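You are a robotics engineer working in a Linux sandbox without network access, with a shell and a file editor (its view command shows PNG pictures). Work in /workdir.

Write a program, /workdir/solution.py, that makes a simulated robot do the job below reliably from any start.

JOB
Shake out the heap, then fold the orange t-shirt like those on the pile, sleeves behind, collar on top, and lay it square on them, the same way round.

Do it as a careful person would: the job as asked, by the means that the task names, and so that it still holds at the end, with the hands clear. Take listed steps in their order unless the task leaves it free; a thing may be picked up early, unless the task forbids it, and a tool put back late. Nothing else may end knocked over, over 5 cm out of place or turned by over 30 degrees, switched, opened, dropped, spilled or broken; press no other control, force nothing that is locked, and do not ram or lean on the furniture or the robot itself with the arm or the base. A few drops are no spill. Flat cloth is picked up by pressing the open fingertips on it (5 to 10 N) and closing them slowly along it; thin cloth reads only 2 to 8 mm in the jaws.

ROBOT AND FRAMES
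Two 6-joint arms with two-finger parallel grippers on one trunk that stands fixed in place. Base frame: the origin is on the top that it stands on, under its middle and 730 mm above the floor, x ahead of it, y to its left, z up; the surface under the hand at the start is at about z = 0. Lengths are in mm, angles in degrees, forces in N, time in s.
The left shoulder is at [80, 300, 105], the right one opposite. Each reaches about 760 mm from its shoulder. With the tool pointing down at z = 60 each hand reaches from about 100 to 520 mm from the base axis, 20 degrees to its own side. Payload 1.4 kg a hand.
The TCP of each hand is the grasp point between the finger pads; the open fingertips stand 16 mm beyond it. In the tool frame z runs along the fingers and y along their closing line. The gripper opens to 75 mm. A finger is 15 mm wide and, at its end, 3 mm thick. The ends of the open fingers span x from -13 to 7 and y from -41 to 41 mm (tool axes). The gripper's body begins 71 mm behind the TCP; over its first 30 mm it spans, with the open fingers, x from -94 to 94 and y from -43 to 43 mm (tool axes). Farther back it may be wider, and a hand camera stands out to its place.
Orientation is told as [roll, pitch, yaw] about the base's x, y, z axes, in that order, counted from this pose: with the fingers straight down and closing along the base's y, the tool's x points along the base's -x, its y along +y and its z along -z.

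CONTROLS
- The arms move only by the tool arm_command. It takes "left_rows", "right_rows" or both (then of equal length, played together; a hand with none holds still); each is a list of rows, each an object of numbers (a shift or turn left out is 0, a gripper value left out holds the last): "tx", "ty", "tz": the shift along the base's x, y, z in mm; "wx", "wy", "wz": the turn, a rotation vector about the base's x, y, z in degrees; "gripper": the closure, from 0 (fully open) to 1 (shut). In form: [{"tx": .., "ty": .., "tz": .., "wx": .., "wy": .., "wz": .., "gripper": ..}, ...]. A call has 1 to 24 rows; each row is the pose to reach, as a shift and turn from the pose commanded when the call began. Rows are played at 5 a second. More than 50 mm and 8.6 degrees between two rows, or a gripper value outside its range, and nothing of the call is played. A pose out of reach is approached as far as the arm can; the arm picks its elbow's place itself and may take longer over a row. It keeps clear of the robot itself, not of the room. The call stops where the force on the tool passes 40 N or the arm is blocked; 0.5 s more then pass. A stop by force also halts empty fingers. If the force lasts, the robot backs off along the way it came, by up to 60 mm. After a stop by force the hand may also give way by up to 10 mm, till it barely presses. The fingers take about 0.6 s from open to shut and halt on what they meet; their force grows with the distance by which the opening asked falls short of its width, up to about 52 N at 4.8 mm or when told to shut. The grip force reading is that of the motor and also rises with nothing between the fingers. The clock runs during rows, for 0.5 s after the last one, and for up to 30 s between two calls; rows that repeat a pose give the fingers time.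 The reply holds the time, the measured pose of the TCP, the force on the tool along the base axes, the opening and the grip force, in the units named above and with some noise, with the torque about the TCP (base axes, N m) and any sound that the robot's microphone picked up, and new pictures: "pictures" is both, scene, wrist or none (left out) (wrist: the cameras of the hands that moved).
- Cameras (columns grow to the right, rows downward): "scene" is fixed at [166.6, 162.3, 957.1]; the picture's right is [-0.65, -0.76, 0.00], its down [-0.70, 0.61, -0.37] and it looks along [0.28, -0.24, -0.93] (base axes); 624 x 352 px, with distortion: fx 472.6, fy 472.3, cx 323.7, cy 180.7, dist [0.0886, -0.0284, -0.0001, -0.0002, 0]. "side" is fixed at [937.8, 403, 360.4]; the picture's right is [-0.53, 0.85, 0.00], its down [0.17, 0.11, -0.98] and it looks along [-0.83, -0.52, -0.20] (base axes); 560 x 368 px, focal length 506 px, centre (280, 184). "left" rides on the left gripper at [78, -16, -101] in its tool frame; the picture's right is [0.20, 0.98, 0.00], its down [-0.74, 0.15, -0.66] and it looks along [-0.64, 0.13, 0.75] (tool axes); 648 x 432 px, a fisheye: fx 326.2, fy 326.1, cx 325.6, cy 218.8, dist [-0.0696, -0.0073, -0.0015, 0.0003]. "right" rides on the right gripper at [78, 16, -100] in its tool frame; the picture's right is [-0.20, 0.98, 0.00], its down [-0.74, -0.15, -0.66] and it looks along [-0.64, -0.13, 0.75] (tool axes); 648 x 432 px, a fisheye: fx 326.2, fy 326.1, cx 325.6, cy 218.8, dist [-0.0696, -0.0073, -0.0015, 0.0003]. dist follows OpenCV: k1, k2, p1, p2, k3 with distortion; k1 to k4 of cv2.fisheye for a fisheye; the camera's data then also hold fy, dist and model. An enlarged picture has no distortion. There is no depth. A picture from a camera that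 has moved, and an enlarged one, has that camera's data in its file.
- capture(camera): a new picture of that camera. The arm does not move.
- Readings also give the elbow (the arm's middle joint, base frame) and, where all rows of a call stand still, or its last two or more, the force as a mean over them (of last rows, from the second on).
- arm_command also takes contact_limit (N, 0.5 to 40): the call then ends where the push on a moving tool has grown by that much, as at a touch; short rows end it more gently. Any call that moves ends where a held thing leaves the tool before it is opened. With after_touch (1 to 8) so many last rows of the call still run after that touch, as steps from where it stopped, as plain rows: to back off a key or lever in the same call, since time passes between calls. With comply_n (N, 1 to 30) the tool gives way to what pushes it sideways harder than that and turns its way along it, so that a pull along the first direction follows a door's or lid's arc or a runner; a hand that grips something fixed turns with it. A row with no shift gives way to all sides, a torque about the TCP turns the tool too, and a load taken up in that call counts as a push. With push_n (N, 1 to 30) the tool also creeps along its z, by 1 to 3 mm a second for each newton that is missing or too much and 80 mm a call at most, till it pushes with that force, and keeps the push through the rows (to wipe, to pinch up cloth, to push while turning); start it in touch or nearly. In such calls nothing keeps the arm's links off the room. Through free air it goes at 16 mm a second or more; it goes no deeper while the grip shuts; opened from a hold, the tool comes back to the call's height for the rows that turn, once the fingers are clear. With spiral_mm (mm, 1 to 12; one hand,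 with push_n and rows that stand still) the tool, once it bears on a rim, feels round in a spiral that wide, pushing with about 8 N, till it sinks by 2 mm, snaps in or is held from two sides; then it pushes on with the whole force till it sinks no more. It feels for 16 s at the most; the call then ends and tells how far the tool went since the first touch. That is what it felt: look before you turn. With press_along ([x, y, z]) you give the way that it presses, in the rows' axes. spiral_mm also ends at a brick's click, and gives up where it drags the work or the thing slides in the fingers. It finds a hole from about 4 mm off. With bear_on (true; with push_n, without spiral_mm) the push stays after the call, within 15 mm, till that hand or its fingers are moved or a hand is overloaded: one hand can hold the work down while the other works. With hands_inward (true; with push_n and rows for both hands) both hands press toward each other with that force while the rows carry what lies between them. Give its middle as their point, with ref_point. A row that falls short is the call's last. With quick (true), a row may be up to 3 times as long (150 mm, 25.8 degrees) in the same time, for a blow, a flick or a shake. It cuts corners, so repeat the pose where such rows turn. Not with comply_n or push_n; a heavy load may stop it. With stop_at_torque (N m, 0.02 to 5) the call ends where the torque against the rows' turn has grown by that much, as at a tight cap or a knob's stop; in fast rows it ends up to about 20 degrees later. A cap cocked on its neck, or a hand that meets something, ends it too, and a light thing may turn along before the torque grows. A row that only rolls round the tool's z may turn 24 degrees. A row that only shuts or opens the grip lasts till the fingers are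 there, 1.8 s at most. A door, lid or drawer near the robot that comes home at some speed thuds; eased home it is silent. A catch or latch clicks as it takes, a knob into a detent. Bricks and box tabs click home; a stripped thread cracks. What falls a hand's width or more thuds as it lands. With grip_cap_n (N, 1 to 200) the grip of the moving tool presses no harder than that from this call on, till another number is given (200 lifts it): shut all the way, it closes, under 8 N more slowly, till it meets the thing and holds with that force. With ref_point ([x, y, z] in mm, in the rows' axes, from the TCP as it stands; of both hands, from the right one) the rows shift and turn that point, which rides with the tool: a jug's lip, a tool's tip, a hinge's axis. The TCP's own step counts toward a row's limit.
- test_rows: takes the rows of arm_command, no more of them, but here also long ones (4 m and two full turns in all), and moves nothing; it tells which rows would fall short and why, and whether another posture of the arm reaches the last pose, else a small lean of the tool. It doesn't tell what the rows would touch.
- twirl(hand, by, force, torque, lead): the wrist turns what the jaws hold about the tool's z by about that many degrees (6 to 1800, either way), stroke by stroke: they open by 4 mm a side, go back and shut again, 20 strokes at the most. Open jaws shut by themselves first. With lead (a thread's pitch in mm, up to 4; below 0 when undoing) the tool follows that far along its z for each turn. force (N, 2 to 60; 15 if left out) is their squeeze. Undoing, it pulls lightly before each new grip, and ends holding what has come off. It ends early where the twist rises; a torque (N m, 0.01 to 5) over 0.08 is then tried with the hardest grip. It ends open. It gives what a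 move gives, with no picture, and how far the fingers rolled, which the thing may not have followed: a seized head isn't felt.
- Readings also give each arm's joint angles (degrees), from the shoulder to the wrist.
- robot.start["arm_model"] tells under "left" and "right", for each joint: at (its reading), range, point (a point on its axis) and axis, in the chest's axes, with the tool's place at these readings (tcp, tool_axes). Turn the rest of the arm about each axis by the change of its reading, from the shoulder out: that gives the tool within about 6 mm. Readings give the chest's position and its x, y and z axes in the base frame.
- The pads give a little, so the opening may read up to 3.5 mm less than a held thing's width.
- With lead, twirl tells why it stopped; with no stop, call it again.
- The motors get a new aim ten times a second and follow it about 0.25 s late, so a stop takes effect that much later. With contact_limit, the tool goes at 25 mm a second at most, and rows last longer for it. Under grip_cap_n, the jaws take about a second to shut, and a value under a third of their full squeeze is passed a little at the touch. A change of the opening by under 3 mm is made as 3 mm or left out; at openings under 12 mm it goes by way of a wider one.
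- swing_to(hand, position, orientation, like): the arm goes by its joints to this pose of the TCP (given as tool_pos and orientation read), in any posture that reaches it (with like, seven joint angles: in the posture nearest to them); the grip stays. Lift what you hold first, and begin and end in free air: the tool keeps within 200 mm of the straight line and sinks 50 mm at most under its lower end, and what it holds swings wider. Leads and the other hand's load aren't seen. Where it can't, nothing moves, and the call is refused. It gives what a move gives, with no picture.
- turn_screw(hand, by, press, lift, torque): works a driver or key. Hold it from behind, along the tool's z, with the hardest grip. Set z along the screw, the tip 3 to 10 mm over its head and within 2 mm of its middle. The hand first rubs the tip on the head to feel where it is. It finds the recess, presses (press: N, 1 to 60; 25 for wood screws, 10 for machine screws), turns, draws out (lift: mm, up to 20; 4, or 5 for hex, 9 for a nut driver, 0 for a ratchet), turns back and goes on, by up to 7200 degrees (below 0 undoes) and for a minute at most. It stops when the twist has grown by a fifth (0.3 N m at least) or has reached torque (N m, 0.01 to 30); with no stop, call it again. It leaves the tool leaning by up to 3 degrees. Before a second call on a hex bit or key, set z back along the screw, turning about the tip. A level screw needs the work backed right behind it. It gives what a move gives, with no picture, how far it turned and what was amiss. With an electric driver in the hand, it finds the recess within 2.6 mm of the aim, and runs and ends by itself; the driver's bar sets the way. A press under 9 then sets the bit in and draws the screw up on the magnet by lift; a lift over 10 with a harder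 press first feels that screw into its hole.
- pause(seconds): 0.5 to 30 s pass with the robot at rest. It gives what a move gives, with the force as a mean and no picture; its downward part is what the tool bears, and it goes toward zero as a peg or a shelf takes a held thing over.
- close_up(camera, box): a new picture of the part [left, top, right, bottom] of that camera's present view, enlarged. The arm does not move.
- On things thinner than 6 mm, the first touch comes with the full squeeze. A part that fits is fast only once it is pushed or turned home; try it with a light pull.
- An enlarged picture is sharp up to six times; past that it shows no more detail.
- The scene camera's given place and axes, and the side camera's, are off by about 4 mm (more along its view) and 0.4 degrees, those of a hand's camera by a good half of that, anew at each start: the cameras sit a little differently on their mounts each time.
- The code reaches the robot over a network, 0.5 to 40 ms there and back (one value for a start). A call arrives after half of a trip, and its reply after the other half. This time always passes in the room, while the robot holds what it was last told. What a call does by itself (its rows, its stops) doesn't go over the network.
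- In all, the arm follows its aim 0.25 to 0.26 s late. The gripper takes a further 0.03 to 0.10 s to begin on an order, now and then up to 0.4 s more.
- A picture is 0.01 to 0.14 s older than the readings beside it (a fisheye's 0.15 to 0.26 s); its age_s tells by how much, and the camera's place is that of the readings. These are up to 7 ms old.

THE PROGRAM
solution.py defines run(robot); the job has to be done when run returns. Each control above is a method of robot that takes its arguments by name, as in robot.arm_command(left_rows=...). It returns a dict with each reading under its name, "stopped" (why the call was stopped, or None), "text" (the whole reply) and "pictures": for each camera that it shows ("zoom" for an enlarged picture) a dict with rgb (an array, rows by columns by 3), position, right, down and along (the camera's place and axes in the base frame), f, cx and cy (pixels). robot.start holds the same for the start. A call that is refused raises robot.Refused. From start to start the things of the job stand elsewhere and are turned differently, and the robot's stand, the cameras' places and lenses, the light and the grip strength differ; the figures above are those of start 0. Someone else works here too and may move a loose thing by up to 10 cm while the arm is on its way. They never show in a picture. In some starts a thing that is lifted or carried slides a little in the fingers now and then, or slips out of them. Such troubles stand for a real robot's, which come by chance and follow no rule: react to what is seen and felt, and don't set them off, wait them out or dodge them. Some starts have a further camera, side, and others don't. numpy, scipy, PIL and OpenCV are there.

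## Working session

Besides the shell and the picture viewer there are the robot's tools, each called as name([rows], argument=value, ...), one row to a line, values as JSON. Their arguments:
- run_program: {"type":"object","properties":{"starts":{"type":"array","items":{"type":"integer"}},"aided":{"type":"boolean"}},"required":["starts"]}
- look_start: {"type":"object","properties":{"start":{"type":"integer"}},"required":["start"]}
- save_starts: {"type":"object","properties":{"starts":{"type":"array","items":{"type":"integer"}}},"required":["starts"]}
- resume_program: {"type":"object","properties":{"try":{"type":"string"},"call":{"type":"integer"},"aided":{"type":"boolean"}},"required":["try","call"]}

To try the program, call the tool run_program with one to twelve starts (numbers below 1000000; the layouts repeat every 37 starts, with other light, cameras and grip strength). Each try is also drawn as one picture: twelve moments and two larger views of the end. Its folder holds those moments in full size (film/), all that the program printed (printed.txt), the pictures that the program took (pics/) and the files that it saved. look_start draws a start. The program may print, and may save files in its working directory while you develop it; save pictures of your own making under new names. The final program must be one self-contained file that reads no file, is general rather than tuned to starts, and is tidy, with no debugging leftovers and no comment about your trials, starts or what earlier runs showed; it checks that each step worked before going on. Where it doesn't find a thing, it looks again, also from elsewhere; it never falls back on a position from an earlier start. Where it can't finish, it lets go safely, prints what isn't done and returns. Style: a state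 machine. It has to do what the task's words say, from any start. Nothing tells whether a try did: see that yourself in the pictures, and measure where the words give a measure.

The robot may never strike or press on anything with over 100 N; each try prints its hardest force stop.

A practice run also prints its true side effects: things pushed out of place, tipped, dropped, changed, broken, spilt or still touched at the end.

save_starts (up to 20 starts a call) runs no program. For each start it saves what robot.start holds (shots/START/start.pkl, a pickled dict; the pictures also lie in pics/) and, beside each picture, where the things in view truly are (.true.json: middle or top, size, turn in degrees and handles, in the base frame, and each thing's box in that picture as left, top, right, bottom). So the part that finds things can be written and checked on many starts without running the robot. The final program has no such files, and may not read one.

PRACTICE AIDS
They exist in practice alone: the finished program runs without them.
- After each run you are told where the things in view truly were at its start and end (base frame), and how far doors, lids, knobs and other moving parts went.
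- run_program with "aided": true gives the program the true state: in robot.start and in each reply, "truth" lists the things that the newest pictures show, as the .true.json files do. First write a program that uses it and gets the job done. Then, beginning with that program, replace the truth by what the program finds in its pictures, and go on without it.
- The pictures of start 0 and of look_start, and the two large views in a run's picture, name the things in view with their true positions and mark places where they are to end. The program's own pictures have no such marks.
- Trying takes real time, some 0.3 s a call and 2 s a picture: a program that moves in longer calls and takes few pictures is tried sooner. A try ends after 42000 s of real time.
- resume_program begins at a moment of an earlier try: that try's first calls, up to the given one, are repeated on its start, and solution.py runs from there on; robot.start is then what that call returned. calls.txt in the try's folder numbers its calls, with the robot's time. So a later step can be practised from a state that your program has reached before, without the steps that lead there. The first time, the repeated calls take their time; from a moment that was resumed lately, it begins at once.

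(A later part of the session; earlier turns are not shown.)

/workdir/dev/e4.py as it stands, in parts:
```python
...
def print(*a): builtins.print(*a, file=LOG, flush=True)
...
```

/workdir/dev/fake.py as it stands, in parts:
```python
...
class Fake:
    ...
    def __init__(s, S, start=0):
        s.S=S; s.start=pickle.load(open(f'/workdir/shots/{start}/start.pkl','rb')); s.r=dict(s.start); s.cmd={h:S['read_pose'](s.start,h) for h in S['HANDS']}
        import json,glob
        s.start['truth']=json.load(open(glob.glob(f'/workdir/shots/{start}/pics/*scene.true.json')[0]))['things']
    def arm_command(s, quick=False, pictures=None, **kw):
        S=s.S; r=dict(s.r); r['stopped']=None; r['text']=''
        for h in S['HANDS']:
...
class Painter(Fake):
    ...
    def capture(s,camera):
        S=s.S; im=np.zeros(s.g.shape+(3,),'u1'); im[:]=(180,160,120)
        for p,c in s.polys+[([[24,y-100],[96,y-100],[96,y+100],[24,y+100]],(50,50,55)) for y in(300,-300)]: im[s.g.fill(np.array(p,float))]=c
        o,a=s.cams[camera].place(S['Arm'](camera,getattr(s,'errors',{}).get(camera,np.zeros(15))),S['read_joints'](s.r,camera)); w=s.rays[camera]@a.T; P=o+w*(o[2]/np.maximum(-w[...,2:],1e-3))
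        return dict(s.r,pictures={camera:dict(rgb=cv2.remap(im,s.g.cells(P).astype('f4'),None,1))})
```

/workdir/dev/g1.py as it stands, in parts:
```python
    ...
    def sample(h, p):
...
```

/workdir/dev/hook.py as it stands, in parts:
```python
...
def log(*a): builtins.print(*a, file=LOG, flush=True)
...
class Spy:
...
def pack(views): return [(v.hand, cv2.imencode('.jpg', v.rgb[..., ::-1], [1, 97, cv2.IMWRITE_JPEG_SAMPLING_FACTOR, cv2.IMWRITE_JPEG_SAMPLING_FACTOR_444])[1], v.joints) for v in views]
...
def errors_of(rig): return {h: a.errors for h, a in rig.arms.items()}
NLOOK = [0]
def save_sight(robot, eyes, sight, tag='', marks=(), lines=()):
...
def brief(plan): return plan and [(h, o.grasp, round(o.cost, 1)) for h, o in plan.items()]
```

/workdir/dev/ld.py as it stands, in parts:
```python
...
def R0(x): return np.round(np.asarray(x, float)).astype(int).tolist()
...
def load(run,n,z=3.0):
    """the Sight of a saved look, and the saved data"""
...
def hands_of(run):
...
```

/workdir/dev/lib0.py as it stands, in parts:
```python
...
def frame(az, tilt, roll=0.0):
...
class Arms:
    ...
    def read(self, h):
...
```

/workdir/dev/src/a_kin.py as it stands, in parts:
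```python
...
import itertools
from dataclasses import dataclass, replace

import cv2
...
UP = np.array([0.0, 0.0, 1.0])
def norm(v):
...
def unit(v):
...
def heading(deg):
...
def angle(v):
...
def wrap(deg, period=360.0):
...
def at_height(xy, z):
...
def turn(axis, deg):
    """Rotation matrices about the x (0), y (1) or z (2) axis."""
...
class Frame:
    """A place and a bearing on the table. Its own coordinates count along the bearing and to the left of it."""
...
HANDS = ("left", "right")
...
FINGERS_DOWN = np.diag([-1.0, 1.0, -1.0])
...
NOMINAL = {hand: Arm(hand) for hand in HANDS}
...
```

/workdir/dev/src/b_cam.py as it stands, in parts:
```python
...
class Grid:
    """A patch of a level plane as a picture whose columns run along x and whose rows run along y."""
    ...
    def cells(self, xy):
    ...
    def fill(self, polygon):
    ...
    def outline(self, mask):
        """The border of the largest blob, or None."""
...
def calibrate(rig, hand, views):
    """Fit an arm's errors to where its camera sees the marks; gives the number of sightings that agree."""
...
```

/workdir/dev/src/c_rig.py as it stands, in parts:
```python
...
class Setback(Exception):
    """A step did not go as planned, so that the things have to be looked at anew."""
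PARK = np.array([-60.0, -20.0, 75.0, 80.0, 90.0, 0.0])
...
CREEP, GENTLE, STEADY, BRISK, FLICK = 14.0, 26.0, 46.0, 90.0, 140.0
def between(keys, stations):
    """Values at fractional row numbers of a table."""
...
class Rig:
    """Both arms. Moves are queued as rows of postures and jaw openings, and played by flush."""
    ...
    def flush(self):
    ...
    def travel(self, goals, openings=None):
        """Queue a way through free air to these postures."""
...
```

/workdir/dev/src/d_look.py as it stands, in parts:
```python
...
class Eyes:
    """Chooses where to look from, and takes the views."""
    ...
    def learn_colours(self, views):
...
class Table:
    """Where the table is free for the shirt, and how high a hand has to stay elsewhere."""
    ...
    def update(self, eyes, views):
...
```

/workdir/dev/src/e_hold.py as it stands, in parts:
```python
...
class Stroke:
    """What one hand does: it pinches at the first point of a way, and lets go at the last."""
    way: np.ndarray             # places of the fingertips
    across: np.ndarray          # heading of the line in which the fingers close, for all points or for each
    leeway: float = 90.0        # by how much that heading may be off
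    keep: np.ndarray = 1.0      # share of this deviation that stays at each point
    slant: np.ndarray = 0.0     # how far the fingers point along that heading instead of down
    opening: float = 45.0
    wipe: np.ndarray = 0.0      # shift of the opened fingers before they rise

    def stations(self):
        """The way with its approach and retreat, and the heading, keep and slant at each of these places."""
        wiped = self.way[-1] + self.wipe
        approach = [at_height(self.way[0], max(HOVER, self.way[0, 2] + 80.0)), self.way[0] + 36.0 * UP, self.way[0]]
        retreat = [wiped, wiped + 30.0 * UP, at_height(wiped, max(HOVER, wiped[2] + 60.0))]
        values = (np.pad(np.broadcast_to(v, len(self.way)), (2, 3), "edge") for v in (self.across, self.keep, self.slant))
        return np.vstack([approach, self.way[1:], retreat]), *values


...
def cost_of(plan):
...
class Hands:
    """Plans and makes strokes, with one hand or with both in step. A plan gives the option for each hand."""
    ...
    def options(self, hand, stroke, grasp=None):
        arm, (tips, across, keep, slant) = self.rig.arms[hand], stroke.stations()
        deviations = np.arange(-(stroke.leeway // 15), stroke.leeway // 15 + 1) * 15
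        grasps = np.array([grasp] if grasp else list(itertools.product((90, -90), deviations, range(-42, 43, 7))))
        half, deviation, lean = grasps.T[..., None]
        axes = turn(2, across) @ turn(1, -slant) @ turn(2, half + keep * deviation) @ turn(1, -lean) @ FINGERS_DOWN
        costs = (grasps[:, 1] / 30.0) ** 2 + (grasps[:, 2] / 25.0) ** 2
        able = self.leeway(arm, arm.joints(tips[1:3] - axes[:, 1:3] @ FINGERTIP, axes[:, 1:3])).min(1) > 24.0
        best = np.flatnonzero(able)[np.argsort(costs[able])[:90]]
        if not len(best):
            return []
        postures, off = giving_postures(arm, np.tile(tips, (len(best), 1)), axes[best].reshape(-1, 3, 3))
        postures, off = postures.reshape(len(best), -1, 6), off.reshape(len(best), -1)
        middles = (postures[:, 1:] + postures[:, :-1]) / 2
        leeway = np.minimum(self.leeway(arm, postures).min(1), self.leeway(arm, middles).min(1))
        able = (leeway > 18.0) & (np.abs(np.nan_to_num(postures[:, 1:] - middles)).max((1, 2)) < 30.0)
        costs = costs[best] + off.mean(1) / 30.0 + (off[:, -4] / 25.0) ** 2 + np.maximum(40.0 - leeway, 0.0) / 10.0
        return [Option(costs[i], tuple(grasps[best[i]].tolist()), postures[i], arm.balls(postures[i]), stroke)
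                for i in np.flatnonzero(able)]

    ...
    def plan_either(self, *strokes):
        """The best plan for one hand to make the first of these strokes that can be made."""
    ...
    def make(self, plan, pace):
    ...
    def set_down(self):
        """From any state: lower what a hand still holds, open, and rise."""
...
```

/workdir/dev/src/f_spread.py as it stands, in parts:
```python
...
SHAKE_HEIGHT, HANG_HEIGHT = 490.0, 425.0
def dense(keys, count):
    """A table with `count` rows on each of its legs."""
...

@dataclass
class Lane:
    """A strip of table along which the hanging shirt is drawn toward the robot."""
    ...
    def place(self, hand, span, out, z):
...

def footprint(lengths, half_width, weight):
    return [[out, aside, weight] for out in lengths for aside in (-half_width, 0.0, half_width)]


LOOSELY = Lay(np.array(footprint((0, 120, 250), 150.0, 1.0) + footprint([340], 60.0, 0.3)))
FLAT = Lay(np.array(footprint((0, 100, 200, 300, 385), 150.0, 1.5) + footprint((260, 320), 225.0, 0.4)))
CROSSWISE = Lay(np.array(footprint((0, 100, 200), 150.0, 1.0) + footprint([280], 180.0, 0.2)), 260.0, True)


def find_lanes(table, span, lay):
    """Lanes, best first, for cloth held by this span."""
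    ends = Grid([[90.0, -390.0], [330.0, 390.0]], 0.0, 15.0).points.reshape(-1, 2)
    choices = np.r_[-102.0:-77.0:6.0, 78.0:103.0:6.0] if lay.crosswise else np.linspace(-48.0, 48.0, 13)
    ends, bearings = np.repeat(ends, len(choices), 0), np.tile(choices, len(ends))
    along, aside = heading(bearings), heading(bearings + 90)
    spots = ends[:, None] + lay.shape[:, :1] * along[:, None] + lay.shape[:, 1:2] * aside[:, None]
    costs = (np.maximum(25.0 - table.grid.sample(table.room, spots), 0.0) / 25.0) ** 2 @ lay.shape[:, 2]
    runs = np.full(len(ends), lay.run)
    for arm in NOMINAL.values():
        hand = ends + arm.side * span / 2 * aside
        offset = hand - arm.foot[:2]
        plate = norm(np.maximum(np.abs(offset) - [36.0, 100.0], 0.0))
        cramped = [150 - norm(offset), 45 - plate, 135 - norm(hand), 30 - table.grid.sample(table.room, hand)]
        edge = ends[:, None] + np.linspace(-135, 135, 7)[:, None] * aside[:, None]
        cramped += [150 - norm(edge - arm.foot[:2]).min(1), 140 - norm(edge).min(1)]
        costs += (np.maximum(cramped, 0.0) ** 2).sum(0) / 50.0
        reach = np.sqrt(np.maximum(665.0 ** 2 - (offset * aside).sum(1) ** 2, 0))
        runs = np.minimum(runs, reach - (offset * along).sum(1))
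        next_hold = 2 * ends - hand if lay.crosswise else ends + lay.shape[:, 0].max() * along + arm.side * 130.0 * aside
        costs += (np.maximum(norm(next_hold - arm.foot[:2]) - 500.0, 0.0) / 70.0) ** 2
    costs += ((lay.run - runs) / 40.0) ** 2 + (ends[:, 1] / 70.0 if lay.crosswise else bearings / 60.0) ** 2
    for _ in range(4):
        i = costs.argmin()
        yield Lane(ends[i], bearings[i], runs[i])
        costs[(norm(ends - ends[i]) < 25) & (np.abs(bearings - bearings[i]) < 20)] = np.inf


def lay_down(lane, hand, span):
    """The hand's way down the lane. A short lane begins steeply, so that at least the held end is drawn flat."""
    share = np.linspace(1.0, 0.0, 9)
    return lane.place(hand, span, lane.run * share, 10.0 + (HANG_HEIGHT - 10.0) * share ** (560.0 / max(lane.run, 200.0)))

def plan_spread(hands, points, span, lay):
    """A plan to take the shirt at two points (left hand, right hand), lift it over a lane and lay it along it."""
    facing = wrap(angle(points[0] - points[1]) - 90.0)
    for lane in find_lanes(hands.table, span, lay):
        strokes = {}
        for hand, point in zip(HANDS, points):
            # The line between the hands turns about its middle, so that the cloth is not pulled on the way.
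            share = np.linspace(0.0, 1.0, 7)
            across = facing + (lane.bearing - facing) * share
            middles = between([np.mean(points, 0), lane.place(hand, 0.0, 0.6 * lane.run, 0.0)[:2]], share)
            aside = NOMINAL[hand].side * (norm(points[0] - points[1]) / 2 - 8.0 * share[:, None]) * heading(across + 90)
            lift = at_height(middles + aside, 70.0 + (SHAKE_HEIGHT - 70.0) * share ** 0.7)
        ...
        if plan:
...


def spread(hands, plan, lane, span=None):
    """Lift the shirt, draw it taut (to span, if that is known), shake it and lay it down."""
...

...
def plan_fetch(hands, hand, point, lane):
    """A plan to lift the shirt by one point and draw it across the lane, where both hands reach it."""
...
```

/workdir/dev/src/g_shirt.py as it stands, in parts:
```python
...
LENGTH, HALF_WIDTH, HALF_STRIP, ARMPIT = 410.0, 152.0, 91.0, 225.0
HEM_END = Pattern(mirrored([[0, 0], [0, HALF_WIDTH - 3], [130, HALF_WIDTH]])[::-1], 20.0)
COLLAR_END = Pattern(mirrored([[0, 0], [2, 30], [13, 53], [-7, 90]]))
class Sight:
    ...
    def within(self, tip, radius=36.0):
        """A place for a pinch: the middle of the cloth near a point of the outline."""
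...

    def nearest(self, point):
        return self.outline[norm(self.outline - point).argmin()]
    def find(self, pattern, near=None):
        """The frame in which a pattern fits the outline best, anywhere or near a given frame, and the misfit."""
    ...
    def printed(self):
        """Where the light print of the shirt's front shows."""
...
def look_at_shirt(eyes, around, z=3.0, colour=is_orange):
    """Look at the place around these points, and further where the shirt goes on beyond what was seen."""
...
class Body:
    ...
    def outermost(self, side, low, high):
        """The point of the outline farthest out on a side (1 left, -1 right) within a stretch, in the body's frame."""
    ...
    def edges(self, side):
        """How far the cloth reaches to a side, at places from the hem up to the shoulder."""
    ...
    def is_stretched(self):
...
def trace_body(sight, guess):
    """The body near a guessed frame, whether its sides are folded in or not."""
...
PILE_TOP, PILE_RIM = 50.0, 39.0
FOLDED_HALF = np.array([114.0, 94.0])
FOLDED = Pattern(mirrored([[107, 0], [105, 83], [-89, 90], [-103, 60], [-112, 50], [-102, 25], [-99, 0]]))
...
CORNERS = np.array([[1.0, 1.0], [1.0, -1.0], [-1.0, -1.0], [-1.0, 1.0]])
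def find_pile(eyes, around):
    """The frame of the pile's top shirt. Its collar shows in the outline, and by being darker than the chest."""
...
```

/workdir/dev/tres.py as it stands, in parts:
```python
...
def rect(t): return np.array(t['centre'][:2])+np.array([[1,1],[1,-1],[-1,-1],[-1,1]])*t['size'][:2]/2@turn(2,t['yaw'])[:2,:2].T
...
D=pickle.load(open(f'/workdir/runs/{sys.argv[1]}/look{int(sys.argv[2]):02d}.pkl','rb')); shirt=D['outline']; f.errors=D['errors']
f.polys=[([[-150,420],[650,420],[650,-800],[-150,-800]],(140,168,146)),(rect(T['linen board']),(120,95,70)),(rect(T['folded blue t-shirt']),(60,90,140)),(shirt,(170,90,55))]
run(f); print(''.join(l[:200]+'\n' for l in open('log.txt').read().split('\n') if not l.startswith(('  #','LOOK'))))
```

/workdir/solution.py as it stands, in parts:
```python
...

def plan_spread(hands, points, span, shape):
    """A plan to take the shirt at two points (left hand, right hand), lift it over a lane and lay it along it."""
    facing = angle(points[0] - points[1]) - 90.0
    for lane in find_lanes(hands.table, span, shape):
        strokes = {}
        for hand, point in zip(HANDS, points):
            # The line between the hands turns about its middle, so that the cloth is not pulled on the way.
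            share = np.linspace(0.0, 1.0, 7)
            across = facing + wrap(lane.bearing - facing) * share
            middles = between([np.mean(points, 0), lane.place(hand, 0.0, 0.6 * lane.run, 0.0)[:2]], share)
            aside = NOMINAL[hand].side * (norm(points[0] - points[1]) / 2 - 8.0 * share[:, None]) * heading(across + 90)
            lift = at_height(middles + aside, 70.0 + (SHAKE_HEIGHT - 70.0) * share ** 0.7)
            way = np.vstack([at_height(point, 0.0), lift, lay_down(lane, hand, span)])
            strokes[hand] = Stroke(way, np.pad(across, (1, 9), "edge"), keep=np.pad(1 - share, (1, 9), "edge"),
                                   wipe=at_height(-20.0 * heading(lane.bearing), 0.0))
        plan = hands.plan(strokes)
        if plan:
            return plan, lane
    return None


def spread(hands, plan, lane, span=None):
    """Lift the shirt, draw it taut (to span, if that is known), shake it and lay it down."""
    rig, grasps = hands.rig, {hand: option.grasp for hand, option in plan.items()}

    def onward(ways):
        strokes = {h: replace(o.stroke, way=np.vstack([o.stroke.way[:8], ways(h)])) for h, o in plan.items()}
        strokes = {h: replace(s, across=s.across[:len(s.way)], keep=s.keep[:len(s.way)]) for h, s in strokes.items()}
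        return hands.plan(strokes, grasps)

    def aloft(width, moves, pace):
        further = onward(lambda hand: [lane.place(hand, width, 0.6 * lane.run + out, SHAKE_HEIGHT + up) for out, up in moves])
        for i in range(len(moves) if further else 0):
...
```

```bash
cd /workdir; python3 - <<'E'
p='dev/src/f_spread.py'; s=open(p).read()
s=s.replace('''140 - norm(edge).min(1)]
''','''140 - norm(edge).min(1)]
        cramped += [240 - norm(offset + share * lay.run * along) for share in (0.6, 1.0)]
''').replace("[330.0, 390.0]], 0.0, 15.0","[360.0, 390.0]], 0.0, 15.0")
open(p,'w').write(s)
E
cat > dev/t.py <<'E'
exec(open('/workdir/dev/ld.py').read())
for r in sorted(glob.glob('runs/010_*')):
    run=r[5:]; H=hands_of(run); t0=time.time()
    l=next(find_lanes(H.table,275.,FLAT)); P=np.array([l.place(h,275.,0,0)[:2] for h in HANDS])
    a=plan_spread(H,P,275.,CROSSWISE);  a2=plan_spread(H,P+320*heading(l.bearing),275.,CROSSWISE); k=a[1] if a else next(find_lanes(H.table,275.,CROSSWISE)); P=np.array([k.place(h,275.,0,0)[:2] for h in HANDS])[::-1]
    b=plan_spread(H,P,275.,FLAT)
    print(run,R0(l.end),l.bearing,round(l.run),'| askew',R0(k.end),k.bearing,round(k.run),a and round(cost_of(a[0]),1),a2 and round(cost_of(a2[0]),1),'| swap',b and round(cost_of(b[0]),1),'%.1f'%(time.time()-t0))
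E
python3 dev/t.py
```

```text
010_start0 [195, -240] 16.0 450 | askew [105, -120] 102.0 260 None None | swap None 7.5
010_start1 [195, -240] 16.0 450 | askew [105, -120] 102.0 260 None None | swap None 7.3
010_start12 [195, -165] 8.0 450 | askew [360, 60] -78.0 248 4.9 2.3 | swap 6.0 3.7
010_start2 [195, -240] 16.0 450 | askew [105, -120] 102.0 260 None None | swap 3.7 6.8
010_start20 [135, -30] -24.0 449 | askew [105, -120] 102.0 260 None None | swap None 5.2
010_start25 [195, 240] -32.0 450 | askew [120, -135] 102.0 260 None 48.6 | swap 6.1 4.1
010_start3 [210, -270] 24.0 450 | askew [105, 120] -102.0 260 None None | swap 3.3 5.6
010_start31 [180, -180] 16.0 450 | askew [360, 75] -78.0 260 10.2 2.6 | swap 6.4 3.4
010_start33 [225, -300] 24.0 450 | askew [120, 120] -102.0 260 None None | swap 3.6 5.0
010_start4 [195, 225] -40.0 450 | askew [105, -120] 102.0 260 None None | swap 14.8 4.9
010_start6 [195, -240] 24.0 450 | askew [360, 60] -78.0 248 8.3 3.2 | swap 5.5 0.9
010_start8 [195, -210] 8.0 450 | askew [105, -120] 102.0 260 None None | swap None 5.4
```

```bash
cd /workdir; python3 - <<'E'
p='dev/src/f_spread.py'; s=open(p).read()
a=s.index('@dataclass\nclass Lay:'); b=s.index('def plan_spread')
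s=s[:a]+'''def footprint(lengths, half_width, weight):
    """Where laid cloth will lie: how far out from the held edge, how far aside, and how much it matters."""
    return [[out, aside, weight] for out in lengths for aside in (-half_width, 0.0, half_width)]


LOOSE_SHAPE = np.array(footprint((0, 120, 250), 150.0, 1.0) + footprint([340], 60.0, 0.3))
FLAT_SHAPE = np.array(footprint((0, 100, 200, 300, 385), 150.0, 1.5) + footprint((260, 320), 225.0, 0.4))
EDGE_SHAPE = np.array(footprint([-15], 155.0, 4.0) + footprint((100, 200), 150.0, 0.5))


def rate_edges(table, bearings, shape):
    """Places and bearings for a held edge, each with a cost for what the cloth would lie on."""
    ends = Grid([[90.0, -390.0], [330.0, 390.0]], 0.0, 15.0).points.reshape(-1, 2)
    ends, bearings = np.repeat(ends, len(bearings), 0), np.tile(bearings, len(ends))
    spots = ends[:, None] + shape[:, :1] * heading(bearings)[:, None] + shape[:, 1:2] * heading(bearings + 90)[:, None]
    return ends, bearings, (np.maximum(25.0 - table.grid.sample(table.room, spots), 0.0) / 25.0) ** 2 @ shape[:, 2]


def find_lanes(table, span, shape):
    """Lanes, best first, for cloth of this shape that is held by this span."""
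    ends, bearings, costs = rate_edges(table, np.linspace(-48.0, 48.0, 13), shape)
    along, aside, runs = heading(bearings), heading(bearings + 90), np.full(len(ends), 450.0)
    for arm in NOMINAL.values():
        hand = ends + arm.side * span / 2 * aside
        offset = hand - arm.foot[:2]
        plate = norm(np.maximum(np.abs(offset) - [36.0, 100.0], 0.0))
        cramped = [150 - norm(offset), 45 - plate, 135 - norm(hand), 30 - table.grid.sample(table.room, hand)]
        edge = ends[:, None] + np.linspace(-135, 135, 7)[:, None] * aside[:, None]
        cramped += [150 - norm(edge - arm.foot[:2]).min(1), 140 - norm(edge).min(1)]
        costs += (np.maximum(cramped, 0.0) ** 2).sum(0) / 50.0
        reach = np.sqrt(np.maximum(665.0 ** 2 - (offset * aside).sum(1) ** 2, 0))
        runs = np.minimum(runs, reach - (offset * along).sum(1))
        far = ends + shape[:, 0].max() * along + arm.side * 130.0 * aside
        costs += (np.maximum(norm(far - arm.foot[:2]) - 500.0, 0.0) / 70.0) ** 2
    costs += ((450.0 - runs) / 40.0) ** 2 + (bearings / 60.0) ** 2
    for _ in range(4):
        i = costs.argmin()
        yield Lane(ends[i], bearings[i], runs[i])
        costs[(norm(ends - ends[i]) < 25) & (np.abs(bearings - bearings[i]) < 20)] = np.inf


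def lay_down(lane, hand, span):
    share = np.linspace(1.0, 0.0, 9)
    return lane.place(hand, span, lane.run * share, 10.0 + (HANG_HEIGHT - 10.0) * share ** 1.25)


def facing_of(points):
    """The bearing square to the line between the left hand's point and the right hand's."""
    return wrap(angle(points[0] - points[1]) - 90.0)


def abreast(middles, facings, span, **manner):
    """Strokes for both hands, which keep this span about a common way."""
    aside = at_height(np.reshape(span, (-1, 1)) / 2 * heading(facings + 90.0), 0.0)
    manner.setdefault("wipe", at_height(-22.0 * heading(facings[-1]), 2.0))
    return {hand: Stroke(middles + NOMINAL[hand].side * aside, facings, **manner) for hand in HANDS}


'''+s[b:]
a=s.index('def plan_spread'); b=s.index('def spread')
s=s[:a]+'''def plan_spread(hands, points, span, shape):
    """A plan to take the shirt at two points (left hand, right hand), lift it over a lane and lay it along it."""
    share, middle, apart = np.linspace(0.0, 1.0, 7), np.mean(points, 0), norm(points[0] - points[1])
    for lane in find_lanes(hands.table, span, shape):
        lift = at_height(between([middle, lane.place("left", 0.0, 0.6 * lane.run, 0.0)[:2]], share),
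                         70.0 + (SHAKE_HEIGHT - 70.0) * share ** 0.7)
        middles = np.vstack([at_height(middle, 0.0), lift, lay_down(lane, "left", 0.0)])
        facings = np.pad(between([facing_of(points), lane.bearing], share), (1, 9), "edge")
        spans = np.r_[apart, apart - 16.0 * share, [span] * 9]
        plan = hands.plan(abreast(middles, facings, spans, keep=np.pad(1 - share, (1, 9), "edge")))
        if plan:
            return plan, lane
    return None


def plan_swap(hands, points):
    """A plan to lay the held edge down with one end behind the other, so that the hands can change places."""
    ends, bearings, costs = rate_edges(hands.table, np.array([-90.0, -80.0, -70.0, 70.0, 80.0, 90.0]), EDGE_SHAPE)
    span, middle = min(norm(points[0] - points[1]), 260.0), np.mean(points, 0)
    for i in np.argsort(costs + (norm(ends - [310.0, 0.0]) / 40.0) ** 2)[:60:3]:
        along = heading(bearings[i])
        keys = [[*middle, 70.0, facing_of(points)], [*ends[i] + 110.0 * along + [60.0, 0.0], 450.0, bearings[i] / 2],
                [*ends[i] + 170.0 * along, 220.0, bearings[i]], [*ends[i], 10.0, bearings[i]]]
        way = np.vstack([[*middle, 0.0, facing_of(points)], dense(keys, 5)])
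        eased = np.interp(np.arange(len(way)), [1, 6], [1.0, 0.0])
        plan = hands.plan(abreast(way[:, :3], way[:, 3], span + eased * (norm(points[0] - points[1]) - span), keep=eased))
        if plan and plan_spread(hands, np.array([plan[h].stroke.way[-1, :2] for h in HANDS[::-1]]), span, FLAT_SHAPE):
            return plan, Lane(ends[i], bearings[i], 250.0)
    return None


'''+s[b:]
open(p,'w').write(s)
E
cat > dev/t.py <<'E'
exec(open('/workdir/dev/ld.py').read())
for r in sorted(glob.glob('runs/010_*')):
    run=r[5:]; H=hands_of(run); t0=time.time()
    l=next(find_lanes(H.table,275.,FLAT_SHAPE)); P=np.array([l.place(h,275.,0,0)[:2] for h in HANDS]); out=[]
    for d in (0,320):
        a=plan_swap(H,P+d*heading(l.bearing)); out+=[a and (R0(a[1].end),float(a[1].bearing),round(cost_of(a[0])))]
    print(run,R0(l.end),l.bearing,round(l.run),out,'%.1f'%(time.time()-t0))
E
python3 dev/t.py
```

```text
010_start0 [195, -240] 16.0 450 [([300, 0], -90.0, 8), ([300, 0], -90.0, 9)] 1.3
010_start1 [195, -240] 16.0 450 [([315, 0], -90.0, 8), ([315, 0], -90.0, 22)] 1.3
010_start12 [195, -165] 8.0 450 [([315, 0], -90.0, 5), ([315, 0], -90.0, 2)] 1.3
010_start2 [195, -240] 16.0 450 [([300, 0], -80.0, 4), ([300, 0], -80.0, 8)] 1.3
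010_start20 [135, -30] -24.0 449 [([315, 0], -80.0, 4), ([315, 0], -80.0, 6)] 2.5
010_start25 [195, 240] -32.0 450 [([315, 0], 90.0, 9), ([315, 0], 90.0, 4)] 2.0
010_start3 [210, -270] 24.0 450 [([315, 0], -90.0, 8), ([315, 0], -90.0, 17)] 1.4
010_start31 [180, -180] 16.0 450 [([315, 0], -80.0, 6), ([315, 0], -80.0, 2)] 1.4
010_start33 [225, -300] 24.0 450 [([300, 0], -90.0, 9), ([300, 0], -90.0, 18)] 1.5
010_start4 [195, 225] -40.0 450 [([315, 0], 80.0, 6), ([315, 0], 80.0, 6)] 1.7
010_start6 [195, -240] 24.0 450 [([315, 0], -90.0, 8), ([315, 0], -90.0, 3)] 1.5
010_start8 [195, -210] 8.0 450 [([300, 0], -90.0, 8), ([300, 0], -90.0, 28)] 1.4
```

```bash
cd /workdir; cat > dev/src/h_fold.py <<'E'
# ---------------------------------------------------------------- folding

SHOULDER_SPAN = 144.0
# The way of the hands that lays the hanging strip on the pile and doubles it: along the pile, and above it.
STACKING = np.array([[-52, 430], [-52, 390], [8, 345], [73, 290], [133, 235], [128, 205], [68, 170], [-2, 120],
                     [-52, 70], [-77, 22]], float)


def arc(start, end, height):
    phase = np.linspace(0.0, np.pi, 9)
    share = 0.35 * (1.0 - np.cos(phase)) + 0.3 * phase / np.pi
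    return between([start, end], share) + np.outer(height * np.sin(phase), UP)


def next_tuck(body):
    """The point to fold in next, in the body's frame: on each side the hem, then the sleeve, then what is left."""
    for side, stretch in itertools.product((1, -1), ((24.0, 32.0), (ARMPIT, np.inf), (-np.inf, np.inf))):
        tip = body.outermost(side, *stretch)
        if side * tip[1] > HALF_STRIP + 16.0:
            return tip
    return None


def plan_tuck(hands, body, tip):
    """A plan to turn a point of the edge over the fold line."""
    inward = -np.sign(tip[1]) * heading(body.frame.bearing + 90.0)
    start, radius = body.frame.place(tip) + 10.0 * inward, abs(tip[1]) - 10.0 - HALF_STRIP
    way = arc(at_height(start, 2.0), at_height(start + (2.0 * radius - 6.0) * inward, 12.0), max(0.8 * radius, 15.0))
    stroke = Stroke(way, angle(inward), 30.0, slant=np.linspace(20.0, -25.0, 9), opening=40.0,
                    wipe=at_height(25.0 * inward, 0.0))
    return hands.plan_either(stroke, replace(stroke, slant=0.0, leeway=90.0))


def shoulders(sight, collar):
    """The places for a pinch beside a collar, for the left and the right hand."""
    u, v = collar.local(sight.outline).T
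    asides = np.array([0.5, -0.5]) * SHOULDER_SPAN * np.sign(heading(collar.bearing)[0])
    return collar.place([[u[np.abs(v - aside) < 4.0].max(initial=-20.0) - 8.0, aside] for aside in asides])


def plan_stack(hands, points, facing, lift, target):
    """A plan to take the strip by its shoulders, raise it by this lift (ahead, up) and lay it doubled on the target."""
    raised = at_height(points.mean(0) + np.outer(lift[:, 0], heading(facing)), lift[:, 1])
    laid = at_height(target.place(STACKING * [1.0, 0.0]), PILE_TOP + STACKING[:, 1])
    middles = np.vstack([raised, np.linspace(raised[-1], laid[0], 4)[1:-1], laid])
    stations = np.arange(len(middles))
    eased = np.interp(stations, [0, len(lift) - 1], [1.0, 0.0])
    facings = np.interp(stations, [len(lift) - 1, len(lift) + 2], [facing, target.bearing])
    strokes = abreast(middles, facings, SHOULDER_SPAN, leeway=30.0, keep=eased, slant=40.0 * (1.0 - eased))
    for stroke, point in zip(strokes.values(), points):
        stroke.way[0, :2] = point
    return hands.plan(strokes)


E
cat > dev/src/j_job.py <<'E'
# ---------------------------------------------------------------- the job

HEM_SPAN = 275.0


class State(Enum):
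    SURVEY = "the things have not been found"
    SHAKE_OUT = "the shirt is not shaken out flat"
    FOLD_SIDES = "the shirt's sides are not folded in"
    STACK = "the shirt is not on the pile"
    CHECK = "the shirt does not lie neatly on the pile"
    DONE = "nothing is left to do"


# How often each state may be gone through.
PATIENCE = {State.SURVEY: 5, State.SHAKE_OUT: 40, State.FOLD_SIDES: 50, State.STACK: 10, State.CHECK: 14}


class Job:
    """The state machine. Each state looks at what the last one left, acts at most once and names the next state."""

    def __init__(self, robot):
        self.rig, self.table = Rig(robot), Table()
        self.eyes, self.hands = Eyes(self.rig), Hands(self.rig, self.table)
        self.visits = dict.fromkeys(State, 0)
        self.around = None      # points round the place where the shirt should be
        self.pile = None
        self.body = None
        self.last_lay = None    # the last lane, and where the hands let go, the newer hold first
        self.tucks = 0
        self.restacks = 0
        self.correction = np.zeros(2)

    def survey(self):
        views = []
        for hand in HANDS:
            views += self.eyes.survey(hand, jitter=2.0 * (self.visits[State.SURVEY] - 1))
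            if calibrate(self.rig, hand, views) < 8:
                raise Setback("a camera does not find the robot's feet")
        self.eyes.learn_colours(views)
        mosaic = self.table.update(self.eyes, views)
        shirt, pile = (self.table.grid.outline((mosaic.share(colour) > 0.6) & (self.table.inland > 0))
                       for colour in (is_orange, is_blue))
        if shirt is None or pile is None:
            raise Setback("the shirt or the pile is not in sight")
        self.around, self.pile = shirt, find_pile(self.eyes, pile)
        return State.SHAKE_OUT

    def shake_out(self):
        sight = self.look()
        hem, misfit = sight.find(HEM_END)
        if misfit < 6.5:
            face_up = len(sight.printed()) > 100
            self.body, self.tucks = trace_body(sight, hem), 0
            if not face_up and self.ready_to_fold():
                return State.FOLD_SIDES
            if self.spread_by_hem(sight, hem, face_up):
                return State.SHAKE_OUT
        if not self.spread_by_tips(sight):
            self.fetch(sight)
        return State.SHAKE_OUT

    def fold_sides(self):
        if self.tucks:
            self.body = trace_body(self.look(5.0), self.body.frame)
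        if not self.body.is_stretched() or self.tucks > 10:
            return State.SHAKE_OUT
        tip = next_tuck(self.body)
        if tip is None:
            narrowest = min(self.body.edges(side).min() for side in (1, -1))
            return State.STACK if narrowest > HALF_STRIP - 22.0 else State.SHAKE_OUT
        plan = plan_tuck(self.hands, self.body, tip)
        if not plan:
            return State.SHAKE_OUT
        self.tucks += 1
        self.hands.make(plan, GENTLE)
        return State.FOLD_SIDES

    def stack(self):
        self.pile = find_pile(self.eyes, self.pile.place(CORNERS * FOLDED_HALF))
        self.body = trace_body(self.look(5.0), self.body.frame)
        plan = self.body.is_stretched() and self.plan_from_table()
        if not plan:
            return State.SHAKE_OUT
        self.restacks, self.correction = 0, np.zeros(2)
        self.hands.make(plan, 36.0)
        self.around = self.pile.place(CORNERS * (FOLDED_HALF + 15.0))
        return State.CHECK

    def check(self):
        sight = self.look(PILE_TOP + 9.0)
        packet, misfit = sight.find(FOLDED, self.pile)
        local = self.pile.local(sight.outline)
        overhang = np.array([local.max(0), -local.min(0)]) - FOLDED_HALF
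        collar, collar_misfit = sight.find(COLLAR_END, Frame(packet.place([-100.0, 0.0]), packet.bearing + 180.0))
        if misfit > 16.0 or collar_misfit > 7.0 or len(sight.printed()) < 100 or self.restacks > 2:
            return State.SHAKE_OUT
        if self.is_neat(overhang):
            return State.DONE
        self.correction -= (overhang[0] - overhang[1]) / 2
        lift = np.array([[0, 6], [25, 70], [75, 130], [130, 190], [160, 260], [110, 340], [50, 400], [40, 440]]) + [0, PILE_TOP]
        target = Frame(self.pile.place(self.correction), self.pile.bearing)
        plan = plan_stack(self.hands, shoulders(sight, Frame(collar.origin, packet.bearing + 180.0)), packet.bearing, lift, target)
        if not plan:
            return State.SHAKE_OUT
        self.restacks += 1
        self.hands.make(plan, 36.0)
        return State.CHECK

    def is_neat(self, overhang):
        return overhang.max() < 13.0 and overhang.min() > -18.0 and np.abs(overhang.sum(0)).max() < 20.0

    def look(self, z=3.0):
        sight = look_at_shirt(self.eyes, self.around, z)
        self.around = sight.outline
        return sight

    def ready_to_fold(self):
        body = self.body
        trunk = body.frame.place(Grid([[20.0, -125.0], [body.length - 50.0, 125.0]], 0.0, 10.0).points)
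        sleeves = [side * body.outermost(side, ARMPIT, np.inf)[1] for side in (1, -1)]
        flat = body.is_stretched() and body.sight.grid.sample(body.sight.depth, trunk).min() > -8.0
        clear = self.table.grid.sample(self.table.room, trunk).min() > 0.0
        return flat and clear and min(sleeves) > HALF_WIDTH + 20.0 and self.plan_from_table()

    def plan_from_table(self):
        body, share = self.body, np.linspace(0.0, 1.0, 6)
        collar = Frame(body.frame.place([body.length, 0.0]), body.frame.bearing)
        lift = np.c_[-230.0 * share ** 1.3, 3.0 + 480.0 * share]
        return plan_stack(self.hands, shoulders(body.sight, collar), collar.bearing, lift, self.pile)

    def expect_on(self, lane):
        self.last_lay = None
        self.around = [lane.place(hand, 460.0, out, 0.0) for hand in HANDS for out in (0.0, 390.0)]

    def spread_by_hem(self, sight, hem, face_up):
        """Hold the hem so that the shirt comes to lie face down, or else prepare that hold."""
        corners = np.array([sight.within(sight.nearest(hem.place([-5.0, side * 160.0])), 32.0) for side in (1, -1)])
        corners = corners[::-1] if face_up else corners
        if found := plan_spread(self.hands, corners, HEM_SPAN, FLAT_SHAPE):
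            self.expect_on(found[1])
            spread(self.hands, *found, HEM_SPAN)
        elif found := plan_swap(self.hands, corners[::-1]):
            self.expect_on(found[1])
            self.hands.make(found[0], 60.0)
        return bool(found)

    def spread_by_tips(self, sight):
        """Hold what hung lowest and a point held before; or, in a heap, two tips that lie far apart."""
        pairs = []
        if self.last_lay:
            lane, ends = self.last_lay
            lowest = sight.outline[(sight.outline @ heading(lane.bearing)).argmax()]
            for end in ends:
                outward = unit(end - sight.points.mean(0))
                pairs.append((lowest, sight.outline[(sight.outline @ outward - 0.5 * norm(sight.outline - end)).argmax()]))
        pairs += sorted(itertools.combinations(sight.tips(), 2), key=lambda pair: -norm(pair[0] - pair[1]))
        for pair in pairs[:10]:
            points = np.array([sight.within(tip) for tip in pair])
            order = min(([0, 1], [1, 0]), key=lambda o: abs(facing_of(points[o])))
            apart = norm(points[0] - points[1])
            found = apart > 110.0 and plan_spread(self.hands, points[order], max(380.0, apart), LOOSE_SHAPE)
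            if found:
                self.expect_on(found[1])
                spread(self.hands, *found)
                self.last_lay = found[1], [self.rig.place(HANDS[i])[:2] for i in order]
                return True
        return False

    def fetch(self, sight):
        lane = next(find_lanes(self.table, 380.0, LOOSE_SHAPE))
        for tip in self.rig.random.permutation(sight.tips()):
            point = sight.within(tip)
            hand = min(HANDS, key=lambda h: abs(norm(point - NOMINAL[h].foot[:2]) - 300.0))
            if plan := plan_fetch(self.hands, hand, point, lane):
                self.expect_on(lane)
                self.hands.make(plan, 70.0)
                return
        raise Setback("the shirt is out of reach")

    def run(self):
        steps = {State.SURVEY: self.survey, State.SHAKE_OUT: self.shake_out, State.FOLD_SIDES: self.fold_sides,
                 State.STACK: self.stack, State.CHECK: self.check}
        state = State.SURVEY
        while state is not State.DONE and self.visits[state] < PATIENCE[state]:
            self.visits[state] += 1
            try:
                state = steps[state]()
            except Setback as setback:
                print(f"Looking again, because {setback}.")
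                with suppress(Setback):
                    self.hands.set_down()
        with suppress(Setback):
            self.rig.travel(dict.fromkeys(HANDS, PARK))
            self.rig.flush()
        if state is not State.DONE:
            print(f"Not done: {state.value}.")


def run(robot):
    Job(robot).run()
E
python3 - <<'E'
p='/workdir/dev/src/a_kin.py'; s=open(p).read()
s=s.replace("from dataclasses import dataclass, replace\n","from contextlib import suppress\nfrom dataclasses import dataclass, replace\nfrom enum import Enum\n"); open(p,'w').write(s)
p='/workdir/dev/src/g_shirt.py'; s=open(p).read()
s=s.replace('''    def nearest(self''','''    def tips(self):
        return cv2.approxPolyDP(cv2.convexHull(self.outline.astype(np.float32)), 22.0, True)[:, 0].astype(float)

    def nearest(self'''); open(p,'w').write(s)
E
cat > dev/trace.py <<'E'
# ======== tracing of the real job
class Halt(Exception): pass
CAP = 4200; SPY = [None]; TAG = ['']; PEND = []
def flush_look(marks=(), lines=(), tag=''):
    if PEND:
        eyes, s, call, extra = PEND.pop(); n, SPY[0].n = SPY[0].n, call
        save_sight(SPY[0], eyes, s, '%d #%d %s %s' % (NLOOK[0], call, TAG[0], tag), marks, list(lines) + extra); SPY[0].n = n
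def wrapped(owner, name):
    def deco(f):
        old = owner[name] if isinstance(owner, dict) else getattr(owner, name)
        def new(*a, **k): return f(old, *a, **k)
        owner.__setitem__(name, new) if isinstance(owner, dict) else setattr(owner, name, new)
    return deco
@wrapped(globals(), 'look_at_shirt')
def _(old, eyes, around, z=3.0, colour=is_orange):
    flush_look(); s = old(eyes, around, z, colour)
    if colour is is_orange: PEND.append((eyes, s, SPY[0].n, []))
    return s
@wrapped(globals(), 'find_pile')
def _(old, *a):
    f = old(*a); p = SPY[0].truth.get('folded blue t-shirt')
    log('PILE', R0(f.origin), round(f.bearing, 1), p and ('truth at', R0(f.local(p['centre'])), round(wrap(p['yaw'] - 90 - f.bearing), 1))); return f
@wrapped(globals(), 'trace_body')
def _(old, *a):
    b = old(*a); log('BODY', R0(b.frame.origin), round(b.frame.bearing), 'len %.0f k %.1f' % (b.length, b.collar_misfit), R0(b.edges(1)[::2]), R0(b.edges(-1)[::2]))
    if PEND: PEND[0][3].extend(b.frame.place([[0, k], [b.length, k]]) for k in (HALF_STRIP, -HALF_STRIP))
    return b
@wrapped(Hands, 'pinch')
def _(old, self, plan, *a):
    flush_look([o.stroke.way[0] for o in plan.values()]); log('PINCH', brief(plan)); return old(self, plan, *a)
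@wrapped(Table, 'update')
def _(old, self, eyes, views):
    m = old(self, eyes, views); robot = SPY[0]
    pickle.dump(dict(start=dict(robot.start), views=pack(views), truth=dict(robot.truth), errors=errors_of(eyes.rig), colour=eyes.table_colour, table={k: v for k, v in self.__dict__.items() if isinstance(v, np.ndarray)}), open('survey.pkl', 'wb'))
    return m
def traced(name):
    @wrapped(Job, name)
    def _(old, self, *a):
        if not a:
            if name != 'fold_sides' or self.tucks: flush_look()
            if time.time() - SPY[0].t0 > CAP: raise Halt('time')
        TAG[0] = name; t0 = time.process_time()
        try: r = old(self, *a)
        except Setback as e: log('SETBACK', name, e); raise
        if not a and r.name.lower() != name: log('STATE', name, '->', r.name, 'call', SPY[0].n, 't %.0f real %.0f cpu %.1f' % (SPY[0].t, time.time() - SPY[0].t0, time.process_time() - t0))
        return r
for _n in 'survey shake_out fold_sides stack check spread_by_hem spread_by_tips fetch'.split(): traced(_n)
def run(robot):
    SPY[0] = robot = Spy(robot)
    try: main(robot)
    except Halt as e: log('HALT', e)
    except Exception: log(traceback.format_exc())
    flush_look()
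def main(robot): Job(robot).run()
E
cat > dev/x1.py <<'E'
@wrapped(Job, 'is_neat')
def _(old, self, o):
    log('OVERHANG far,left,near,right', R0(o.ravel()), old(self, o)); PEND[0][3].append(self.pile.place((CORNERS * FOLDED_HALF)[[0, 1, 2, 3, 0]])); return self.restacks > 0
@wrapped(Job, 'check')
def _(old, self):
    r = old(self)
    if r is State.SHAKE_OUT: raise Halt('bad packet')
    return r
E
python3 dev/build.py trace,x1; sed -i 's/^run(f)$/for k in PATIENCE: PATIENCE[k]=2\nrun(f); print("".join(l[:200] for l in open("log.txt") if not l.startswith(("  #","LOOK"))))/' dev/tfake.py; mkdir -p /tmp/w; time python3 dev/tfake.py 31; python3 dev/tfake.py 31 flat
```

```text
Looking again, because the pile is not in plain sight.
Looking again, because the pile is not in plain sight.
Not done: the things have not been found.
SETBACK survey the pile is not in plain sight
SETBACK survey the pile is not in plain sight

Looking again, because the pile is not in plain sight.
Looking again, because the pile is not in plain sight.
Not done: the things have not been found.
SETBACK survey the pile is not in plain sight
SETBACK survey the pile is not in plain sight

real	0m10.437s
user	0m14.245s
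sys	0m0.479s
```

```bash
cd /workdir; python3 - <<'E'
p='dev/fake.py'; s=open(p).read()
s=s.replace('''        return dict(s.r,pictures={camera:dict(rgb=cv2.remap(im,s.g.cells(P).astype('f4'),None,1))})''','''        rgb=cv2.remap(im,s.g.cells(P).astype('f4'),None,1)
        b=[t for t in s.start['truth'] if 'blue' in t['name']][0]; F=S['Frame'](np.array(b['centre'][:2]),b['yaw']-90)
        rgb[s.g.sample(s.g.fill(F.place(S['FOLDED'].points[:60])),o+w*((o[2]-39)/np.maximum(-w[...,2:],1e-3)))]=(60,90,140)
        return dict(s.r,pictures={camera:dict(rgb=rgb)})''')
s=s.replace("""['things']
""","""['things']
        for f in glob.glob(f'/workdir/runs/010_start{start}/survey.pkl'): s.start['truth']=list(pickle.load(open(f,'rb'))['truth'].values())
""")
open(p,'w').write(s)
for p in ('dev/tfake.py','dev/tres.py'):
    s=open(p).read().replace("(rect(T['folded blue t-shirt']),(60,90,140)),",""); open(p,'w').write(s)
E
time python3 dev/tfake.py 31; python3 dev/tfake.py 31 flat
```

```text
Not done: the shirt is not shaken out flat.
PILE [430, 247] 1.1 ('truth at', [1, 1], -0.1)
STATE survey -> SHAKE_OUT call 79 t 80 real 5 cpu 7.2
PINCH [('left', (-90.0, -30.0, 28.0), 4.7), ('right', (-90.0, 15.0, 21.0), 3.4)]
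PINCH [('left', (-90.0, -15.0, 28.0), 3.9), ('right', (-90.0, 30.0, 21.0), 4.2)]

Not done: the shirt is not shaken out flat.
PILE [430, 247] 1.1 ('truth at', [1, 1], -0.1)
STATE survey -> SHAKE_OUT call 79 t 80 real 6 cpu 7.3
BODY [130, -250] 0 len 393 k 2.5 [150, 148, 148, 147, 195, 215, 233] [150, 148, 146, 147, 197, 217, 235]
PINCH [('left', (-90.0, 0.0, 14.0), 0.9), ('right', (90.0, -60.0, -21.0), 7.5)]
BODY [129, -250] 0 len 393 k 2.5 [150, 148, 148, 147, 193, 215, 233] [150, 148, 146, 147, 195, 215, 231]
PINCH [('left', (-90.0, 0.0, 14.0), 0.9), ('right', (90.0, -60.0, -21.0), 7.5)]

real	0m8.137s
user	0m10.419s
sys	0m0.385s
```

```bash
cd /workdir; grep -h "^\[('left" runs/016_start31/log.txt runs/018_start31/log.txt; python3 - <<'E'
p='dev/src/e_hold.py'; s=open(p).read()
s=s.replace('''    slant: np.ndarray = 0.0 ''','''    keep_lean: np.ndarray = 1.0  # the same for a sideways lean, which a far pinch needs
    slant: np.ndarray = 0.0 ''')
s=s.replace('''and the heading, keep and slant at each''','''and the heading, keeps and slant at each''')
s=s.replace('''        values = (np.pad(np.broadcast_to(v, len(self.way)), (2, 3), "edge") for v in (self.across, self.keep, self.slant))
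''','''        values = (np.pad(np.broadcast_to(v, len(self.way)), (2, 3), "edge")
                  for v in (self.across, self.keep, self.keep_lean, self.slant))
''')
s=s.replace("(tips, across, keep, slant) =","(tips, across, keep, keep_lean, slant) =")
s=s.replace('''@ turn(2, half + keep * deviation) @ turn(1, -lean) @ FINGERS_DOWN
''','''@ turn(2, half + keep * deviation) @ turn(1, -keep_lean * lean)
        axes = axes @ FINGERS_DOWN
''')
open(p,'w').write(s)
p='dev/src/h_fold.py'; s=open(p).read()
s=s.replace("leeway=30.0, keep=eased, slant=40.0 * (1.0 - eased))","keep_lean=eased, slant=50.0 * (1.0 - eased))")
open(p,'w').write(s)
E
cat > dev/t.py <<'E'
exec(open('/workdir/dev/ld.py').read())
for r in sorted(glob.glob('runs/010_*')):
    run=r[5:]; H=hands_of(run); t0=time.time(); b=pickle.load(open(r+'/survey.pkl','rb'))['truth']['folded blue t-shirt']; pile=Frame(np.array(b['centre'][:2]),wrap(b['yaw']-90))
    l=next(find_lanes(H.table,275.,FLAT_SHAPE)); P=np.array([l.place(h,144.,385,0)[:2] for h in HANDS]); share=np.linspace(0,1,6); lift = np.c_[-230.0 * share ** 1.3, 3.0 + 480.0 * share]
    a=plan_stack(H,P,l.bearing,lift,pile)
    lift = np.array([[0, 6], [25, 70], [75, 130], [130, 190], [160, 260], [110, 340], [50, 400], [40, 440]]) + [0, PILE_TOP]
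    c=plan_stack(H,pile.place([[-90,72],[-90,-72]]),pile.bearing,lift,pile)
    print(run,R0(P),R0(pile.origin),round(pile.bearing),*[p and [(o.grasp,round(float(o.cost),1)) for o in p.values()] for p in (a,c)],'%.1f'%(time.time()-t0))
E
python3 dev/t.py
```

```text
[('left', (-90.0, 0.0, 14.0), 0.7), ('right', (90.0, -15.0, 21.0), 1.6)]
[('left', (90.0, -30.0, -14.0), 21.0), ('right', (90.0, -15.0, 21.0), 1.7)]
[('left', (-90.0, -0.0, 7.0), 0.6)]
010_start0 [[545, -65], [585, -203]] [431, 169] 18 [((-90.0, 45.0, 35.0), 4.7), ((-90.0, -30.0, -21.0), 16.8)] [((90.0, -30.0, -14.0), 1.5), ((-90.0, 75.0, 21.0), 7.6)] 0.4
010_start1 [[545, -65], [585, -203]] [438, 166] 8 [((-90.0, 45.0, 42.0), 5.5), ((-90.0, -30.0, -21.0), 19.4)] [((90.0, -30.0, -14.0), 1.6), ((-90.0, 75.0, 21.0), 7.6)] 0.4
010_start12 [[566, -40], [586, -183]] [388, 208] 28 None [((90.0, -60.0, 0.0), 4.3), ((-90.0, 60.0, 21.0), 5.3)] 0.3
010_start2 [[545, -65], [585, -203]] [410, 173] 20 [((-90.0, 75.0, 42.0), 9.5), ((-90.0, -30.0, -21.0), 16.6)] [((90.0, -45.0, 0.0), 2.5), ((-90.0, 75.0, 14.0), 7.2)] 0.4
010_start20 [[516, -121], [457, -252]] [402, 173] 6 None [((90.0, -30.0, -14.0), 1.8), ((-90.0, 75.0, 21.0), 7.6)] 0.4
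010_start25 [[560, 97], [483, -25]] [-148, 180] 147 None None 0.7
010_start3 [[532, -48], [591, -179]] [471, 174] -25 [((-90.0, 30.0, 35.0), 3.4), ((-90.0, 60.0, 28.0), 7.5)] [((90.0, 45.0, 0.0), 2.6), ((90.0, 0.0, 28.0), 3.6)] 0.3
010_start31 [[530, -5], [570, -143]] [430, 248] 1 [((-90.0, 60.0, 28.0), 5.6), ((-90.0, 45.0, 21.0), 3.5)] [((90.0, -45.0, -7.0), 2.6), ((90.0, -60.0, 28.0), 6.3)] 0.4
010_start33 [[547, -78], [606, -209]] [515, 145] -13 [((-90.0, 60.0, 42.0), 7.4), ((-90.0, 45.0, 28.0), 4.0)] [((90.0, -45.0, 21.0), 3.3), ((90.0, -60.0, 28.0), 6.2)] 0.4
010_start4 [[536, 33], [444, -78]] [-118, 259] 92 None None 0.4
010_start6 [[517, -18], [576, -149]] [125, -533] 172 None None 0.2
010_start8 [[566, -85], [586, -228]] [421, 155] 8 [((-90.0, 60.0, 42.0), 8.7), ((-90.0, -15.0, -21.0), 8.3)] [((90.0, -30.0, 0.0), 1.3), ((-90.0, 75.0, 14.0), 7.2)] 0.4
```

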